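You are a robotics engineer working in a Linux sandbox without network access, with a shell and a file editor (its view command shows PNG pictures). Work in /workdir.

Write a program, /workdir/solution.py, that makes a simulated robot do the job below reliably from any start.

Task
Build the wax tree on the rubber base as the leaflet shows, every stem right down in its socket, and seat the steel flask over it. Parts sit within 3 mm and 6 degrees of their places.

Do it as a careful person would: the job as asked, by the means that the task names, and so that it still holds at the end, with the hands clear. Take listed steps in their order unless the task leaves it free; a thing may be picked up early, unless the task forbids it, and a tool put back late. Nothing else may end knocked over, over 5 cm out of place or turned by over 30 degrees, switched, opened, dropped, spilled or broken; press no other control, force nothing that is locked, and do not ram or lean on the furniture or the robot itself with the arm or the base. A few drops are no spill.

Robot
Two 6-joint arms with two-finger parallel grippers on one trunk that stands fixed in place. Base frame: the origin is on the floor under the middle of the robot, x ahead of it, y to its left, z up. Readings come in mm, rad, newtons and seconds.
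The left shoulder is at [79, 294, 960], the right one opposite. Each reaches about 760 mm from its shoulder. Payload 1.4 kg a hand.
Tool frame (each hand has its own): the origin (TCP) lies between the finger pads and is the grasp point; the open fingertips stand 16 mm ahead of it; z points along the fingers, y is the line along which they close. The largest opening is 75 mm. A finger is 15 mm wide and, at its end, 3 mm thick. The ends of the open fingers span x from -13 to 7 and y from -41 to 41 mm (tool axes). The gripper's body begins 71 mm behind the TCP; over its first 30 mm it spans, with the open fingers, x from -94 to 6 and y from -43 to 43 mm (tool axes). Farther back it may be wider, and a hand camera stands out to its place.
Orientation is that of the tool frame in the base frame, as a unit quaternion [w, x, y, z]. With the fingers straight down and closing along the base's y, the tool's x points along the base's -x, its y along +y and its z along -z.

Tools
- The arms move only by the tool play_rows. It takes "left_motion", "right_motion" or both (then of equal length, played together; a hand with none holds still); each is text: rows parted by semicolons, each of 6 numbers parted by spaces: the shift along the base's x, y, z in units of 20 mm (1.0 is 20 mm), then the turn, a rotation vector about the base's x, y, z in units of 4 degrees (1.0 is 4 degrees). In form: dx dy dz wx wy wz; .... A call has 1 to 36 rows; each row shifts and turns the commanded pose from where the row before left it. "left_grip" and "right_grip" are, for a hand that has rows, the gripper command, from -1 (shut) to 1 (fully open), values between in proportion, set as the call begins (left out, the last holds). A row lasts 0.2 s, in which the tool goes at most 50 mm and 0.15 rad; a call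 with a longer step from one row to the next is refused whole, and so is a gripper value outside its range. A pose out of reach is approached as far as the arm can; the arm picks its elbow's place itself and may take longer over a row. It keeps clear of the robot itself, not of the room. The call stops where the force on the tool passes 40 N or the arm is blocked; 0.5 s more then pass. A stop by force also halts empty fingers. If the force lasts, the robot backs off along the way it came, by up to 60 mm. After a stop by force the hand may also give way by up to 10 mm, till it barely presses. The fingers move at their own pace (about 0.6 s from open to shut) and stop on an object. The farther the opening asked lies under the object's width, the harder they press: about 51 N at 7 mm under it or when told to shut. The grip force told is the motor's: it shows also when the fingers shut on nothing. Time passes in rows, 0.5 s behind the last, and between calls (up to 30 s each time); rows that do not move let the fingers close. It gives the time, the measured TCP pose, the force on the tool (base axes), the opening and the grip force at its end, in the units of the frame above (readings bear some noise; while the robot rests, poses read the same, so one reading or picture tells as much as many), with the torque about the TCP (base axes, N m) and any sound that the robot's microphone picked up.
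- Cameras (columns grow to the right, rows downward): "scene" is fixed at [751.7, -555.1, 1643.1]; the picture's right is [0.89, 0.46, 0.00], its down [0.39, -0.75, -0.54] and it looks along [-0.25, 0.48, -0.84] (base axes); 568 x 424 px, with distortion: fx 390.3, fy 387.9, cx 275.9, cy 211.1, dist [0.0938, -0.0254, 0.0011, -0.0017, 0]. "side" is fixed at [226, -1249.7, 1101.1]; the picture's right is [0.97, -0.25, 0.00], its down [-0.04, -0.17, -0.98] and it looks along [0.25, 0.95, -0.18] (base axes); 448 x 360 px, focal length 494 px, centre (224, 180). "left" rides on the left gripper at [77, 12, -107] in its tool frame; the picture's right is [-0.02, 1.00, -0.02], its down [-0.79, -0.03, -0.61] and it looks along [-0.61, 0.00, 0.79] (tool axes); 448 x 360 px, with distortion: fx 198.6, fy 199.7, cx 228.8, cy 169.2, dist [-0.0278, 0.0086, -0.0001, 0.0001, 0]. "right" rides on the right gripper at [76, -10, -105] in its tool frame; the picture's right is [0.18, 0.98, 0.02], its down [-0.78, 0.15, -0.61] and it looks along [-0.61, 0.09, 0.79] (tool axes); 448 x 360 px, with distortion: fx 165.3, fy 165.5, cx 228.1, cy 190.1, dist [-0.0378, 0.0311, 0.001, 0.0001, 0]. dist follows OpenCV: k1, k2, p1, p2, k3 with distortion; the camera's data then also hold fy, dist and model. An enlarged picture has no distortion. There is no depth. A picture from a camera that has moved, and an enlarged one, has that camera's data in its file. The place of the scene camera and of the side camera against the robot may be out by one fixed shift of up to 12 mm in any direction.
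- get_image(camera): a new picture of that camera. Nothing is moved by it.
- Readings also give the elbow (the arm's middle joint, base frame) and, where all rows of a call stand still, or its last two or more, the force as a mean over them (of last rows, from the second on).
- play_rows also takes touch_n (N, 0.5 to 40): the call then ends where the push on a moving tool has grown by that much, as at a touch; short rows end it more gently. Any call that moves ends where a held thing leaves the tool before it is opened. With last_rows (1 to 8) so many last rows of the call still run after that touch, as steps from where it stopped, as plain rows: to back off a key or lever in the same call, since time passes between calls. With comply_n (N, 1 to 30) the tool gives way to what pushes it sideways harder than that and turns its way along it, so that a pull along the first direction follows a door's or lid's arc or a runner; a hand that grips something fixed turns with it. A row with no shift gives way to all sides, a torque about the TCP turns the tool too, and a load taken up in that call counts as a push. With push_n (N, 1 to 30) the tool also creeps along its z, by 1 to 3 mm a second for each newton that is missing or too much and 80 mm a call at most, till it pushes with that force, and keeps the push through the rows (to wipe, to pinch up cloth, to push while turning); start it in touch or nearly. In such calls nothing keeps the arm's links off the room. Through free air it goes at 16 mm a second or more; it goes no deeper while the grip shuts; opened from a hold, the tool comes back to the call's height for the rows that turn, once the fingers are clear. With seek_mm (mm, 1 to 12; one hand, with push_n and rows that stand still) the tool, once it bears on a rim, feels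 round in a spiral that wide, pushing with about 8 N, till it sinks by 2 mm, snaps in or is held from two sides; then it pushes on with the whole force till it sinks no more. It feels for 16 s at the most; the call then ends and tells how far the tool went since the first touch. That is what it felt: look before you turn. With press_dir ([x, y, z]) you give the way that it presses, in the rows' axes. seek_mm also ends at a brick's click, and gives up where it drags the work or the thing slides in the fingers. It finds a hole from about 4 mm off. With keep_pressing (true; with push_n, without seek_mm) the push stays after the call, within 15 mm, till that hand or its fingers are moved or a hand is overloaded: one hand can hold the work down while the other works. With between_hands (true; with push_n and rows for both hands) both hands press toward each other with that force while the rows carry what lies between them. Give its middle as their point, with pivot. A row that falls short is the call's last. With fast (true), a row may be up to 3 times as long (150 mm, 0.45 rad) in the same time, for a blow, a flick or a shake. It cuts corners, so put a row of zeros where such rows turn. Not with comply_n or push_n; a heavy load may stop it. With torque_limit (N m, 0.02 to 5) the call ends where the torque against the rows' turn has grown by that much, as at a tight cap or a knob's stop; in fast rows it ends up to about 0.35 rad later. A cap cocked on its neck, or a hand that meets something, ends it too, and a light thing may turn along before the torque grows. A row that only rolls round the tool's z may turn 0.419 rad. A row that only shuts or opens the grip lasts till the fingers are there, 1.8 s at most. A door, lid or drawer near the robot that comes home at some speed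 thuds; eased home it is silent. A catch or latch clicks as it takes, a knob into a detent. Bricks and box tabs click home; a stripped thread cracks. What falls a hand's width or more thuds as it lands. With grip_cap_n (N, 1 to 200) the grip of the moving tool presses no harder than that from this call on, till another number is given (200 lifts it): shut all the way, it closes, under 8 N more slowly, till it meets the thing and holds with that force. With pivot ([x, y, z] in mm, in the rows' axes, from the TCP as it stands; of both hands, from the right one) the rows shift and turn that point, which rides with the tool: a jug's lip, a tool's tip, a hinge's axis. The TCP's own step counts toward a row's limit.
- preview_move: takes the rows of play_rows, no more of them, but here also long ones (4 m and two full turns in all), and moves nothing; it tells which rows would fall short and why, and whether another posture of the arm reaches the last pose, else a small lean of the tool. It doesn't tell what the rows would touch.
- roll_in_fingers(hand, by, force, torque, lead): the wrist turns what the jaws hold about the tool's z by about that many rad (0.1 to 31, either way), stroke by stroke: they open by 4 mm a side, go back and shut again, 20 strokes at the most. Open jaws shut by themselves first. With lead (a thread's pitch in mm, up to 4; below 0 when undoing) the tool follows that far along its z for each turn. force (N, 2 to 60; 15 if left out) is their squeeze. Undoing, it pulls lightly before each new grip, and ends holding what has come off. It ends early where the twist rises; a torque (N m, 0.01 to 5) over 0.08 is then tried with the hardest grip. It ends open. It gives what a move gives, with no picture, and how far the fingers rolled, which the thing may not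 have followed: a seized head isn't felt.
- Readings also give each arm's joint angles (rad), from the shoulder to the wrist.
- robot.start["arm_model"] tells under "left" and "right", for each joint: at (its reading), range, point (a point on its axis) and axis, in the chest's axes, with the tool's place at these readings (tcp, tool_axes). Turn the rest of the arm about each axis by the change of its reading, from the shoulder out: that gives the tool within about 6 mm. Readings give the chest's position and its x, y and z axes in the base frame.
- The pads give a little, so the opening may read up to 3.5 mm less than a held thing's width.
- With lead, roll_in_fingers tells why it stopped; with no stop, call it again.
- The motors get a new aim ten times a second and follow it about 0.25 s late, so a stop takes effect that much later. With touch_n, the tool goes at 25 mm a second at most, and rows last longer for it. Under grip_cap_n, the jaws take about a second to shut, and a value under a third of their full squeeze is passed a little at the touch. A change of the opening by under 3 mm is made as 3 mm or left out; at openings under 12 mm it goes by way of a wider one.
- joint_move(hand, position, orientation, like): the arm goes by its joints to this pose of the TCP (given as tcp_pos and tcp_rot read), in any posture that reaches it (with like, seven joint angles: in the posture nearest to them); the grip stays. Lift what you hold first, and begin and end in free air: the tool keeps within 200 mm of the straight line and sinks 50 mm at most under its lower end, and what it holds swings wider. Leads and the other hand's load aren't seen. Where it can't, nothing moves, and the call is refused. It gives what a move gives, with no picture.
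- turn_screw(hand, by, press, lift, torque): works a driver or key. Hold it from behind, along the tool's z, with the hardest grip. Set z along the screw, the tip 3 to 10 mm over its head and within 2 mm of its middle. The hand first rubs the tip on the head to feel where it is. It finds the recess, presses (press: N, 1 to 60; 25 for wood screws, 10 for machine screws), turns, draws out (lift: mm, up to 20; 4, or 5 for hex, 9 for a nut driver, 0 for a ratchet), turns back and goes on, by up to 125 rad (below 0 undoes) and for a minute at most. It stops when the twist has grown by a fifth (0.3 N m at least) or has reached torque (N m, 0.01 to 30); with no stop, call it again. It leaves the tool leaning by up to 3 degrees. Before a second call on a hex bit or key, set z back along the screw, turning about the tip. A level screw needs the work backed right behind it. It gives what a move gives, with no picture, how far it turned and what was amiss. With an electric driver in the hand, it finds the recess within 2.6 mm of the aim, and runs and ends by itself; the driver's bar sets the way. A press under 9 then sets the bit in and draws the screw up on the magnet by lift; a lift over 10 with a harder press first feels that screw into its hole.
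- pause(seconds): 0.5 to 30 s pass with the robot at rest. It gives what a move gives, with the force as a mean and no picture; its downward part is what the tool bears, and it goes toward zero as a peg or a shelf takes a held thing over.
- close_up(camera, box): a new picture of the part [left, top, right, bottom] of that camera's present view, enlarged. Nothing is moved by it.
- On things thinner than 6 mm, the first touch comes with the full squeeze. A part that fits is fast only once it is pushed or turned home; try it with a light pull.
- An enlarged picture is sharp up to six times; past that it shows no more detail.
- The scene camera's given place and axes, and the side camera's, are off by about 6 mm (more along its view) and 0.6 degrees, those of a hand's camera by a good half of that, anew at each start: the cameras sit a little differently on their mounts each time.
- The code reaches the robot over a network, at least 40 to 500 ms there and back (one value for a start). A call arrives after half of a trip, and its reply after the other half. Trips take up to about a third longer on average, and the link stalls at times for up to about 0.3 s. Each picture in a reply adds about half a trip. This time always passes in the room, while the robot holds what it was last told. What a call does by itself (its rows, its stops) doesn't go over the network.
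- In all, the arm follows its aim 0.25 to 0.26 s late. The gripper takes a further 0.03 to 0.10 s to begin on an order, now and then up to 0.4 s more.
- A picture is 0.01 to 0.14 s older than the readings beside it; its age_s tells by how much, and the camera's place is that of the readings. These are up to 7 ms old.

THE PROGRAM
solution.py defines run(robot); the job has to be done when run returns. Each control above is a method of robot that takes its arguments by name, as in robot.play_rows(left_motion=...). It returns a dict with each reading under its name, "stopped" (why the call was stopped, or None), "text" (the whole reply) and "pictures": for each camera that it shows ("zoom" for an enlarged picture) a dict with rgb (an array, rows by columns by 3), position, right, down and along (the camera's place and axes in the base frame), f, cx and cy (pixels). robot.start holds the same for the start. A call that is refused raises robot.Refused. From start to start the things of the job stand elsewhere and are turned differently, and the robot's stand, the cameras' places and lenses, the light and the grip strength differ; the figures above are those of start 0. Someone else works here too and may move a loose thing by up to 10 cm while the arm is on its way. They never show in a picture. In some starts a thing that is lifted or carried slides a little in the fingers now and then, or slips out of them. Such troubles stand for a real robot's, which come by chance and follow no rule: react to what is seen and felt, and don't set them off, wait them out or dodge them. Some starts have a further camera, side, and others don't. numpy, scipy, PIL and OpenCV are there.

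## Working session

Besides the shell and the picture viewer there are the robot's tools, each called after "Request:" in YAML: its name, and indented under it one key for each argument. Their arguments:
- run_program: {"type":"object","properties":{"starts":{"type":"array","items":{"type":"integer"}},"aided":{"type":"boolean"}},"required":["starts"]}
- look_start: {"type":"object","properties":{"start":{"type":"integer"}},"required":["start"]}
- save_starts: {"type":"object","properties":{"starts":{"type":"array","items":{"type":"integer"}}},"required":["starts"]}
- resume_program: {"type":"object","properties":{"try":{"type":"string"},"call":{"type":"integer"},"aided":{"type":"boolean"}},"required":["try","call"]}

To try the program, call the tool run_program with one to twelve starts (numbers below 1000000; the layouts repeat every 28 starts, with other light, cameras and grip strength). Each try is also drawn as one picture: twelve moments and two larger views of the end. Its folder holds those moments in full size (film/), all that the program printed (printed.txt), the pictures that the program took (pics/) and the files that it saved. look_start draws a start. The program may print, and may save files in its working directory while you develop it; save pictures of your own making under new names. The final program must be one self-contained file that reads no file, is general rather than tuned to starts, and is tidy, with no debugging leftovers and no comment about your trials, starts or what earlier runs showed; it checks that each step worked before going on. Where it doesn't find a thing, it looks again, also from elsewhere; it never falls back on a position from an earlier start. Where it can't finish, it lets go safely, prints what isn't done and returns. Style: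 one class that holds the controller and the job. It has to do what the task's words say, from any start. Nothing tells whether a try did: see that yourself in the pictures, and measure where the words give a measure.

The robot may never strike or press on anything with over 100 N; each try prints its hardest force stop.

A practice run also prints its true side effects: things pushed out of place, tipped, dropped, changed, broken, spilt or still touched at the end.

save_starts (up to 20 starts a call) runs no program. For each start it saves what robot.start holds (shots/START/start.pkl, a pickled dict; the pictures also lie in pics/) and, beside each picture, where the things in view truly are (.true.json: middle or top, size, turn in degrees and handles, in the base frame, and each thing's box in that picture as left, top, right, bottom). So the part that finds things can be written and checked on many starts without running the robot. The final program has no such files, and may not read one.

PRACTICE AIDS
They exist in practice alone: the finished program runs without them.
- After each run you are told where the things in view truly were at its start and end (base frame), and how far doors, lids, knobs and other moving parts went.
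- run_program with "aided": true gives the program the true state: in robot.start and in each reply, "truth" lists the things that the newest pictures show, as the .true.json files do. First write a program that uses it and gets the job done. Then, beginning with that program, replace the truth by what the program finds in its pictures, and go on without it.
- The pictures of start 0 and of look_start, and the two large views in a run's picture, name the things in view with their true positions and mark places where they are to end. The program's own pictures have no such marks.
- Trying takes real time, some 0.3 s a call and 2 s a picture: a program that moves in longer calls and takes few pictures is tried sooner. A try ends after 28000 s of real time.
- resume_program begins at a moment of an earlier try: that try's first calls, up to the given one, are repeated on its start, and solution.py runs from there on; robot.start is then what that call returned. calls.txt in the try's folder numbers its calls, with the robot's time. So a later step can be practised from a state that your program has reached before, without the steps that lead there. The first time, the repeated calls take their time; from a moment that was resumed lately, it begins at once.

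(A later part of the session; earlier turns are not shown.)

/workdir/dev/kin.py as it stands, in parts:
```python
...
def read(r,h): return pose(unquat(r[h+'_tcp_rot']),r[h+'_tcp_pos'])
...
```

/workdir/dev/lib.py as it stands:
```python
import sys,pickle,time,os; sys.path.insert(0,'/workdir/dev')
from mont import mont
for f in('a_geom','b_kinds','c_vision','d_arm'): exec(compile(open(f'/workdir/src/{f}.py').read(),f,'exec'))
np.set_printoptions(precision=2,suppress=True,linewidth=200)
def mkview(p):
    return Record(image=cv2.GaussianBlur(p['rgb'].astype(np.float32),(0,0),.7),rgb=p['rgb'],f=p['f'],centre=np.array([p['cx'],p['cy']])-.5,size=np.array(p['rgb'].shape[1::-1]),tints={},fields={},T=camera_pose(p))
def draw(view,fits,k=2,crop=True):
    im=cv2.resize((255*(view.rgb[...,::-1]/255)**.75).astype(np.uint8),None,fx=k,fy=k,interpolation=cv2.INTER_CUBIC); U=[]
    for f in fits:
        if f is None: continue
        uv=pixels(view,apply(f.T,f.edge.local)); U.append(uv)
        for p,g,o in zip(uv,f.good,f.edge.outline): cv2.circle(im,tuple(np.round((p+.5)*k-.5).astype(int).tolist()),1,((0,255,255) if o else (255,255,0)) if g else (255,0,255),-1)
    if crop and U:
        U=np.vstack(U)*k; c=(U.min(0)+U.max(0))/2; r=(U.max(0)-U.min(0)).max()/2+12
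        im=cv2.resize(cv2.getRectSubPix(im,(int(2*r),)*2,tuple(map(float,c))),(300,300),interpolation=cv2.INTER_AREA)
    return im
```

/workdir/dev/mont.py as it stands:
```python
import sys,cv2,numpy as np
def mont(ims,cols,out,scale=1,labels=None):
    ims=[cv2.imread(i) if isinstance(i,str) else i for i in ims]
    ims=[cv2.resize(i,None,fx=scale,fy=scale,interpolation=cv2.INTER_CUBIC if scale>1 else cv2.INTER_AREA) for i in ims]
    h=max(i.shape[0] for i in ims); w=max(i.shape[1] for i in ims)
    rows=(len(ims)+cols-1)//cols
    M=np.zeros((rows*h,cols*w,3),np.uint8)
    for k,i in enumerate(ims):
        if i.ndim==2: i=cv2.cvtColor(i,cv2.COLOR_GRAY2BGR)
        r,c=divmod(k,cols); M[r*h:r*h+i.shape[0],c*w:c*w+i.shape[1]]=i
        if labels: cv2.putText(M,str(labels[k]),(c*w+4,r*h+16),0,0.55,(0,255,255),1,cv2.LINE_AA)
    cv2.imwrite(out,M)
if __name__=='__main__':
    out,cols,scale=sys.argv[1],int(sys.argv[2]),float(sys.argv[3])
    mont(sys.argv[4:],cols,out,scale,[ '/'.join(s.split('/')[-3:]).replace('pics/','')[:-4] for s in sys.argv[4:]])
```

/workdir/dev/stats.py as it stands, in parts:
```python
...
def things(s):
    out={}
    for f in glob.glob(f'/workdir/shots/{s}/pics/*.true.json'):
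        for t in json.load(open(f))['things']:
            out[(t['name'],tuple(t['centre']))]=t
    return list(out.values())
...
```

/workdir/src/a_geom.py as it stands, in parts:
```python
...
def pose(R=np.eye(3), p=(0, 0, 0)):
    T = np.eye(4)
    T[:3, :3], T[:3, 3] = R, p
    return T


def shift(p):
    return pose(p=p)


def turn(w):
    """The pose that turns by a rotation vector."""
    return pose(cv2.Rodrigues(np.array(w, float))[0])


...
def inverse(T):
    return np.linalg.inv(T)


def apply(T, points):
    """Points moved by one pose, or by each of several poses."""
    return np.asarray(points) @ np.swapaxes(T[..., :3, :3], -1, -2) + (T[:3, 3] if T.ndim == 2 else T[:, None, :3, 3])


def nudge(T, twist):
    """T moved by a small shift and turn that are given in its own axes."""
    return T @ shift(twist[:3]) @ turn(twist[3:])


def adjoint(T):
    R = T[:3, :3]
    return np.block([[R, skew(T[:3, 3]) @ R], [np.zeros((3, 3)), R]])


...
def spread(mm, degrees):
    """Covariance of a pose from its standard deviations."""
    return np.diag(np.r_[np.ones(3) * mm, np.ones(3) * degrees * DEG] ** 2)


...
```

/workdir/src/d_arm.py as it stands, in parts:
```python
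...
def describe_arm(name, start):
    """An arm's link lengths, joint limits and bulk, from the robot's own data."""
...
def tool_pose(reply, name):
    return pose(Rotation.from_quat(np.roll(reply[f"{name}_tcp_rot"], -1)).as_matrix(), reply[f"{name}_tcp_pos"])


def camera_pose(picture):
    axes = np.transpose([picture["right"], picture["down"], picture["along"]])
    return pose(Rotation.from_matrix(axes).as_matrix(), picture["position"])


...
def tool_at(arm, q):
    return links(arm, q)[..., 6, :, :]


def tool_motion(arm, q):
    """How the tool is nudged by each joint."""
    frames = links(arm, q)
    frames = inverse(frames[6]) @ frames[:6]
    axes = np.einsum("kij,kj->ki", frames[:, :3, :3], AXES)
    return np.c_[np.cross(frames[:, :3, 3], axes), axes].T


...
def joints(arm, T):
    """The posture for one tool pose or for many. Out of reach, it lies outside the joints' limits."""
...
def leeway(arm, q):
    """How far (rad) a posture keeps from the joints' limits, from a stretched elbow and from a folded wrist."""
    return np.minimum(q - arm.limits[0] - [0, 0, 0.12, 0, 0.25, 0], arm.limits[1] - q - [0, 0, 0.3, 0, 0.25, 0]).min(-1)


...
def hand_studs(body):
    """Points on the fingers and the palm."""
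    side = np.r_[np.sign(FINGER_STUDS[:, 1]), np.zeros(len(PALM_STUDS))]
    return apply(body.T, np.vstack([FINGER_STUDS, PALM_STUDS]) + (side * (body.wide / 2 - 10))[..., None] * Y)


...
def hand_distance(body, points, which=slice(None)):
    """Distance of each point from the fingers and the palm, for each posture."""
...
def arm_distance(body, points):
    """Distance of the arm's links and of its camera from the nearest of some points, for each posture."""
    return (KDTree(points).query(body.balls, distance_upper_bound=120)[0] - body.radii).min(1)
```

View /workdir/v/a.png

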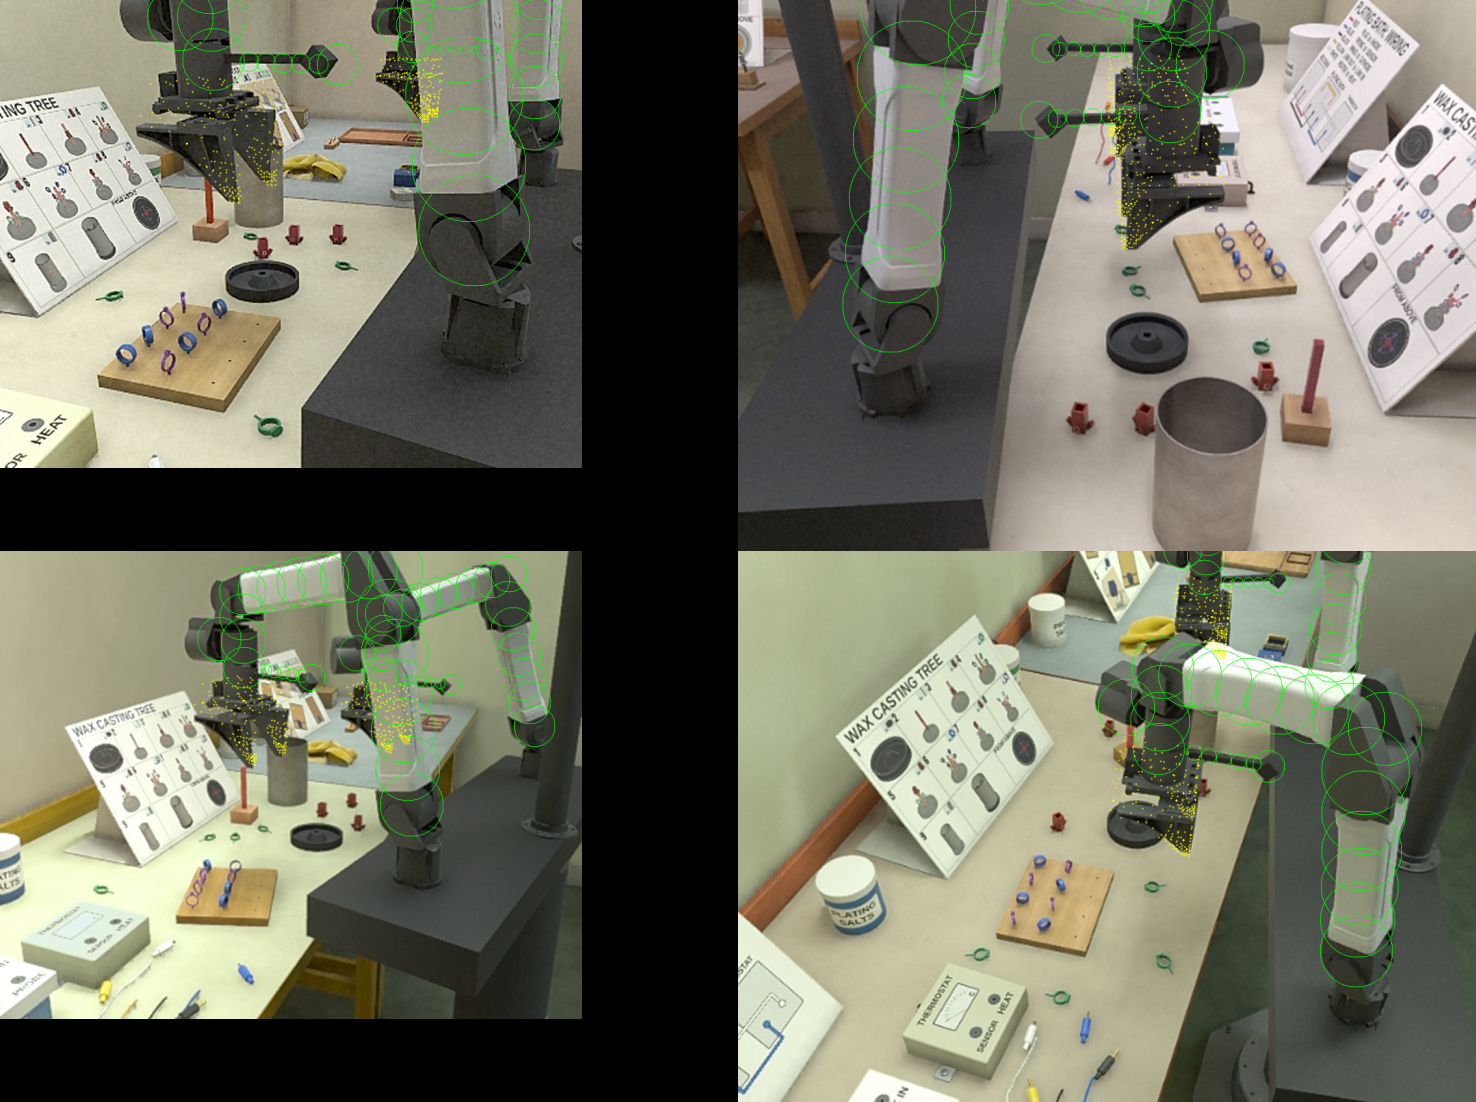

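```bash
cd /workdir && cat > dev/t2.py <<'E'
exec(open('/workdir/dev/lib.py').read())
S=pickle.load(open('shots/20/start.pkl','rb')); a=describe_arm('left',S)
KS=[SIGNET,BAND,SOLITAIRE]
def seat(l,k): return shift((22+34*l)*Z)@SOCKETS[k]@shift(-KS[l].tip-SOCKET_DEPTH*Z)
def fake(T,n,w):
    return Record(T=T,narrow=n[:,None],wide=w[:,None],balls=apply(T,a.ball_points[a.ball_links==6]),radii=a.ball_radii[a.ball_links==6])
for l,K in enumerate(KS):
    pts=[BASE.studs,SPRUE.studs+8*Z]+[HUB.studs+(22+34*i)*Z for i in range(l+1)]+[apply(seat(i,k),KS[i].studs) for i in range(l+1) for k in range(4) if (i,k)!=(l,0)]
    pts=np.vstack(pts); g=K.grips; T=seat(l,0)@g.T; b=fake(T,g.width,g.width+5)
    c=np.minimum(hand_distance(b,pts).min(1),np.minimum(arm_distance(b,pts)-5,(b.balls[...,2]-b.radii).min(1)-5)); c=np.minimum(c,hand_studs(b)[...,2].min(1)-3)
    face=g.width<12
    lie=np.zeros(len(T),bool)
    for tw in K.twins:
        b=fake(K.rests[0]@tw@g.T,g.width,g.width+10); lie|=(hand_studs(b)[...,2].min(1)>-.3)&((b.balls[...,2]-b.radii).min(1)>4)
    print(K.name)
    ok=c>2
    print(' face:',' '.join(f"{np.degrees(np.arctan2(-t[0,2],-t[2,2])):.0f}{'i' if t[0,0]*-t[2,2]+t[2,0]*t[0,2]<0 else 'o'}/{inverse(G)[0,3]:.0f},{inverse(G)[2,3]:.0f}:{x:.0f}" for t,G,x in zip(T[ok&face],g.T[ok&face],c[ok&face]) if inverse(G)[2,3]<16))
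    for nm,sel in(('face',ok&face),('dia',ok&~face),('dia from lying',ok&~face&lie))[:3 if l==0 else 1]:
        print(' ',nm,sel.sum())
        for D in(300,350,400,450,480,510,550,600):
            o=[]
            for psi in range(0,181,15):
                q=joints(a,shift([60+D,300,740])@turn(psi*DEG*Z)@T[sel]); r=leeway(a,q)>.08; o.append(c[sel][r].max() if r.any() else 0)
            print('    ',D,' '.join('%2.0f'%x if x else ' .' for x in o))
E
python3 dev/t2.py
```

```text
signet ring
 face: -5i/-0,11:6 -5i/-0,15:6 5i/0,11:9 5i/0,15:9 15i/-0,11:8 15i/-0,15:9 25i/0,11:8 25i/0,15:10 35i/-0,11:8 35i/-0,15:10 35o/0,11:9 35o/0,15:12 45i/-0,11:8 45i/-0,15:11 45o/0,11:10 45o/0,15:12 55i/0,11:8 55i/0,15:12 55o/-0,11:10 55o/-0,15:13
  face 51
     300 15 15 15 16 16 18 18 18 18 18 15  2  2
     350 14 14 14 15 16 17 18 18 18 18 16 15 15
     400 13 13 13 14 15 16 18 18 18 16 16 16 16
     450  9  9  9 13 13 14 17 18 18 16 16 16 16
     480  9  9  9  9  9 13 16 18 18 16 16 16 16
     510  .  .  .  .  .  9 14 18 18 16 16 16 16
     550  .  .  .  .  .  .  . 16 18 16 16 16 16
     600  .  .  .  .  .  .  .  . 18 16 16 16 16
  dia 285
     300 14 14 14 14 14 14 14 14 14 13 12  9  7
     350 14 14 14 14 14 14 14 14 14 13 12 12 12
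     400 14 14 14 14 14 14 14 14 14 12 12 12 12
     450 14 14 14 14 14 14 14 14 14 12 12 12 12
     480  9 12 12 14 14 14 14 14 14 12 12 12 12
     510  6  6  6  6  6 14 14 14 14 12 12 12 12
     550  6  6  6  6  6  6  . 14 14 12 12 12 12
     600  6  6  6  6  4  .  .  . 13 12 12 12 12
  dia from lying 0
     300  .  .  .  .  .  .  .  .  .  .  .  .  .
     350  .  .  .  .  .  .  .  .  .  .  .  .  .
     400  .  .  .  .  .  .  .  .  .  .  .  .  .
     450  .  .  .  .  .  .  .  .  .  .  .  .  .
     480  .  .  .  .  .  .  .  .  .  .  .  .  .
     510  .  .  .  .  .  .  .  .  .  .  .  .  .
     550  .  .  .  .  .  .  .  .  .  .  .  .  .
     600  .  .  .  .  .  .  .  .  .  .  .  .  .
wide band
 face: -5i/-0,11:8 -5i/-0,15:8 5i/0,11:8 5i/0,15:9 15i/-0,11:8 15i/-0,15:9 25i/0,11:8 25i/0,15:9 25o/-0,11:4 25o/-0,15:7 35i/-0,11:8 35i/-0,15:10 35o/0,11:10 35o/0,15:11 45i/-0,11:8 45i/-0,15:10 45o/0,11:10 45o/0,15:12 55i/0,11:8 55i/0,15:11 55o/-0,11:9 55o/-0,15:13 65i/-0,11:9 65i/0,15:12 65o/0,11:8 65o/-0,15:12 75i/-0,11:9 75i/-0,15:11
  face 75
     300 14 15 15 15 16 17 17 17 18 17 15 13 11
     350 14 14 14 14 15 16 17 17 18 18 15 15 15
     400 13 13 13 13 14 15 17 18 18 18 18 16 15
     450 11 11 11 11 13 14 16 18 18 18 18 18 18
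     480  4  5  8 11 11 13 15 18 18 18 18 18 18
     510  4  4  4  4  4  4 13 18 18 18 18 18 18
     550  .  .  .  .  .  .  .  . 18 18 18 18 18
     600  .  .  .  .  .  .  .  . 18 18 18 18 18
solitaire
 face: -25i/-0,11:3 -25i/-0,15:3 -15i/0,11:6 -15i/0,15:6 -5i/-0,11:6 -5i/-0,15:8 -5o/0,15:3 5i/0,11:7 5i/0,15:8 5o/-0,11:3 5o/-0,15:5 15i/-0,11:8 15i/-0,15:8 15o/-0,11:5 15o/0,15:8 25i/0,11:7 25i/0,15:9 25o/-0,11:8 25o/-0,15:10 35i/-0,11:7 35i/-0,15:9 35o/0,11:9 35o/0,15:11 45i/-0,11:7 45i/-0,15:10 45o/0,11:9 45o/0,15:11 55i/0,11:7 55i/0,15:11 55o/-0,11:8 55o/-0,15:12 65i/-0,11:8 65i/0,15:12 65o/0,11:7 65o/-0,15:11 75i/-0,11:8 75i/-0,15:11 75o/0,11:6 75o/0,15:10 85i/-0,11:8 85i/-0,15:10 85o/0,11:5 85o/0,15:5 95i/0,11:7 95i/-0,15:9
  face 116
     300 13 13 13 14 15 16 17 17 17 17 15 14 14
     350 12 12 13 13 14 15 17 17 17 17 15 15 15
     400 12 12 12 12 13 14 16 17 17 17 17 15 15
     450 11 11 11 11 11 12 15 17 17 17 17 17 17
     480  9  9  9  9 11 11 14 17 17 17 17 17 17
     510  9  9  9  9  9  7  . 17 17 17 17 17 17
     550  6  6  6  4  4  .  .  . 17 17 17 17 17
     600  4  4  .  .  .  .  .  . 17 17 17 17 17
```

```bash
cd /workdir
cat > src/e_belief.py <<'E'
# ---------------------------------------------------------------- the robot at work

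class WaxTreeBuilder:
    """Builds the wax tree. One Kalman filter holds where the cameras, the hands and all parts are."""

    def __init__(self, robot):
        self.robot, self.frames, self.doubt = robot, [], np.zeros((0, 0))
        self.random = np.random.default_rng(0)
        self.bench = self.add_frame(Record(), None, shift(BENCH_HEIGHT * Z), spread((0, 0, 30), (0.05, 0.05, 0)))
        self.arms = [self.add_arm(name) for name in ("left", "right")]
        self.arms[0].other, self.arms[1].other = self.arms[::-1]
        self.fixed_cameras = [self.add_camera(name, None, camera_pose(picture), spread(10, 0.6))
                              for name, picture in robot.start["pictures"].items() if name in ("scene", "side")]
        self.things = [self.add_frame(Record(kind=kind, found=False, fitted=False), self.bench, pose(), spread(0, 0)) for kind in PARTS]
        self.base = self.things[0]
        self.bare = np.zeros(BENCH_GRID.shape[:2], bool)
        self.room = np.full(self.bare.shape, 100.0)
        self.take_readings(robot.start)

    # ------------------------------------------------------------ what is where

    def add_frame(self, frame, parent, T, doubt):
        frame.parent, frame.T, frame.motion = parent, T, np.eye(6)
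        frame.slot = slice(len(self.doubt), len(self.doubt) + len(doubt))
        self.doubt = block_diag(self.doubt, doubt)
        self.frames.append(frame)
        return frame

    def add_camera(self, name, parent, T, doubt):
        return self.add_frame(Record(name=name, lens=lens_of(self.robot.start["pictures"][name])), parent, T, doubt)

    def add_arm(self, name):
        """An arm's joints differ from their readings by a slowly changing offset and by their play."""
        arm = describe_arm(name, self.robot.start)
        arm.sent = tool_pose(self.robot.start, name)
        arm.read = arm.goal = arm.home = joints(arm, arm.sent)
        arm.errors, arm.trim, arm.lead, arm.friction = np.zeros((2, 6)), np.zeros(6), np.zeros(6), np.zeros(6)
        arm.load = None
        self.add_frame(arm, None, arm.sent, np.diag(np.r_[JOINT_OFFSET, JOINT_PLAY] ** 2))
        arm.camera = self.add_camera(name, arm, arm.mount, spread(3, 0.4))
        arm.lookouts = lookouts(arm, self.random)
        return arm

    def take_readings(self, reply):
        for arm in self.arms:
            read = joints(arm, tool_pose(reply, arm.name))
            moved = np.abs(read - arm.read)
            kept = np.r_[np.ones(6), np.full(6, np.exp(-moved.max() / 0.02))]
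            arm.errors *= kept.reshape(2, 6)
            self.doubt[arm.slot] *= kept[:, None]
            self.doubt[:, arm.slot] *= kept
            self.loosen(arm, np.diag(np.r_[JOINT_DRIFT ** 2 * moved.max(), JOINT_PLAY ** 2 * (1 - kept[6:] ** 2)]))
            arm.read, arm.width = read, reply[f"{arm.name}_gripper_width"]
            self.refresh(arm)

    def refresh(self, arm):
        arm.q = arm.read + arm.errors.sum(0)
        arm.T, arm.motion = tool_at(arm, arm.q), np.tile(tool_motion(arm, arm.q), 2)

    def world(self, frame):
        return frame.T if frame.parent is None else self.world(frame.parent) @ frame.T

    def sensitivity(self, frame):
        """How a frame is nudged by each entry of the filter's state."""
        J = np.zeros((6, len(self.doubt)))
        J[:, frame.slot] = frame.motion
        return J if frame.parent is None else J + adjoint(inverse(frame.T)) @ self.sensitivity(frame.parent)

    def relation(self, frame, to):
        T = inverse(self.world(to)) @ self.world(frame)
        return T, self.sensitivity(frame) - adjoint(inverse(T)) @ self.sensitivity(to)

    def loosen(self, frame, doubt):
        self.doubt[frame.slot, frame.slot] += doubt

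    def attach(self, thing, parent):
        """From now on a thing moves with another frame."""
        thing.T, J = self.relation(thing, parent)
        thing.parent = parent
        self.doubt[thing.slot] = J @ self.doubt
        self.doubt[:, thing.slot] = self.doubt @ J.T

    def assume(self, thing, parent, T, doubt):
        """Forgets where a thing was and starts from a guess."""
        thing.parent, thing.T = parent, T
        self.doubt[thing.slot] = self.doubt[:, thing.slot] = 0
        self.loosen(thing, doubt)

    def learn(self, J, doubt, fit):
        """Takes a fit into the filter. J and doubt belong to the fitted pose."""
        cross = self.doubt @ J.T
        change = cross @ np.linalg.solve(doubt, fit.twist)
        self.doubt -= cross @ np.linalg.solve(np.eye(6) + fit.info @ doubt, fit.info) @ cross.T
        self.doubt = (self.doubt + self.doubt.T) / 2
        for frame in self.frames:
            if hasattr(frame, "errors"):
                frame.errors += change[frame.slot].reshape(2, 6)
                self.refresh(frame)
            else:
                frame.T = nudge(frame.T, change[frame.slot])

    def surface(self, thing):
        return apply(self.world(thing), thing.kind.studs)

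    def middle(self, thing):
        return apply(self.world(thing), thing.kind.shape.middle)

    def known(self, *but):
        return [thing for thing in self.things if thing.found and not any(thing is other for other in but)]

E
sed -n 1,60p dev/e4.py; cat dev/kerr.py | head -40
```

```text
import cv2
def run(robot):
    S=robot.start; K={h:Kin(S,h) for h in('left','right')}; log=[]
    def jm(h,T): return robot.joint_move(hand=h,position=T[:3,3].tolist(),orientation=quat(T[:3,:3]))
    def zoom(cam,u,v,z):
        H,W=S['pictures'][cam]['rgb'].shape[:2]; a,b=W/z/2,H/z/2; u=np.clip(u,a,W-a); v=np.clip(v,b,H-b)
        return robot.close_up(camera=cam,box=[int(u-a),int(v-b),int(u+a),int(v+b)])['pictures']['zoom']
    home={'left':pose(Rz(.6)@DOWN,[250,480,1000]),'right':pose(Rz(-.6)@DOWN,[250,-480,1000])}
    try:
        for h in home: jm(h,home[h])
        r=robot.get_image(camera='scene'); things=r['truth']; log.append(('clear',None,None,r['pictures']['scene']))
        for t in things:
            for cam in('scene','side'):
                u,v,z=proj(S['pictures'][cam],t['centre']); log.append((cam,t,None,zoom(cam,u,v,6 if max(t['size'])<50 else 4)))
        seen={}
        for t in things:
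            c=np.array(t['centre']); h='left' if c[1]>0 else 'right'; d=c[:2]-[60,300*np.sign(c[1])]; az=np.arctan2(d[1],d[0])
            if np.hypot(*d)>560 or seen.get(t['name'],0)>=2: continue
            seen[t['name']]=seen.get(t['name'],0)+1
            for yaw,tilt in((0,.5),(1.3,.25),(-1.3,.25)):
                T=pose(Rz(az)@Ry(-tilt)@Rz(yaw)@DOWN,c+[0,0,75 if 'square' not in t['name'] else 100])
                if K[h].ik(T)[1]>1: continue
                U=T.copy(); U[2,3]=940
                try: jm(h,U); r=jm(h,T)
                except robot.Refused: continue
                r=robot.pause(seconds=.5)
                p=robot.get_image(camera=h)['pictures'][h]; log.append((h+'_wide',t,r,p)); u,v,z=proj(p,c)
                hue={'wax s':0,'signe':70,'wide ':110,'solit':142}.get(t['name'][:5])
                if hue is not None:
                    hsv=cv2.cvtColor(p['rgb'],cv2.COLOR_RGB2HSV).astype(int); m=(abs((hsv[...,0]-hue+90)%180-90)<(8 if hue==0 else 16))&(hsv[...,1]>100)
                    n,l,st,ce=cv2.connectedComponentsWithStats(m.astype(np.uint8)); ce=ce[1:][st[1:,4]>20]
                    if len(ce): u,v=ce[np.argmin(np.hypot(*(ce-[u,v]).T))]
                log.append((h,t,r,zoom(h,u,v,6 if hue is not None else 2.2)))
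                jm(h,U)
            jm(h,home[h])
        h='right'
        jm('left',pose(Rz(-np.pi/2)@DOWN,[350,130,1000]))
        for k,(yaw,g) in enumerate(((0,-1),(np.pi/2,-1),(-np.pi/2+.3,-.4),(0,1),(.8,-.4))):
            r=jm(h,pose(Rz(yaw)@DOWN,[350,-20,900])); r=robot.play_rows(right_motion='0 0 0 0 0 0',right_grip=g)
            for cam,z in(('left',3.5),('side',4),('scene',5)):
                p=robot.get_image(camera=cam)['pictures'][cam]; u,v,_=proj(p,(read(r,h)@[-15,0,-25,1])[:3]); log.append(('finger_'+cam,None,r,zoom(cam,u,v,z)))
            p=robot.get_image(camera=h)['pictures'][h]; u,v,_=proj(p,(read(r,h)@[0,0,-25,1])[:3]); log.append(('finger_wide',None,r,p)); log.append(('finger_right',None,r,zoom(h,u,v,2.5)))
    finally:
        pickle.dump((S,log),open('log.pkl','wb'))
exec(open('/workdir/dev/lib.py').read())
import kin
np.set_printoptions(precision=1,suppress=True,linewidth=200,floatmode='fixed',sign=' ')
K={'wax sprue hub':(Record(shape=hub(8.05,5.15,.86,34,15.11,13.64,35,3.57,2.45,1.6,11),colour='red'),-17),'signet ring pattern':(Record(shape=signet(8.65,11.45,6.1,.9,1.47,24.1,.3,6.95,5.4,10.27,13.45,.5),colour='green'),5.3)}
for s in(4,9):
    S,log=pickle.load(open(f'data/g{s}.pkl','rb'))
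    for h in('left','right'):
      for i,(c,t,r,p) in enumerate(log):
        if c!=h or t['name'] not in K: continue
        kind,off=K[t['name']]; v=mkview(p)
        W=[shift(t['centre'])@turn(t['yaw']*DEG*Z)@turn(a*DEG*X)@shift(off*Z) for a in((84,-84) if off>0 else(0,))]
        f,w=max(((search_pose(v,kind,[inverse(v.T)@w],spread(12,4)),w) for w in W),key=lambda a:a[0].quality if a[0] else 0)
        Tr=kin.read(r,h); Tt=w@inverse(f.T)@inverse(v.T)@Tr; E=inverse(Tr)@Tt
        print(s,h[0],i,np.array(r[h+'_joint angles'])[kin.IDX],'world',Tt[:3,3]-Tr[:3,3],'tool',E[:3,3],rotvec(E)/DEG)
```

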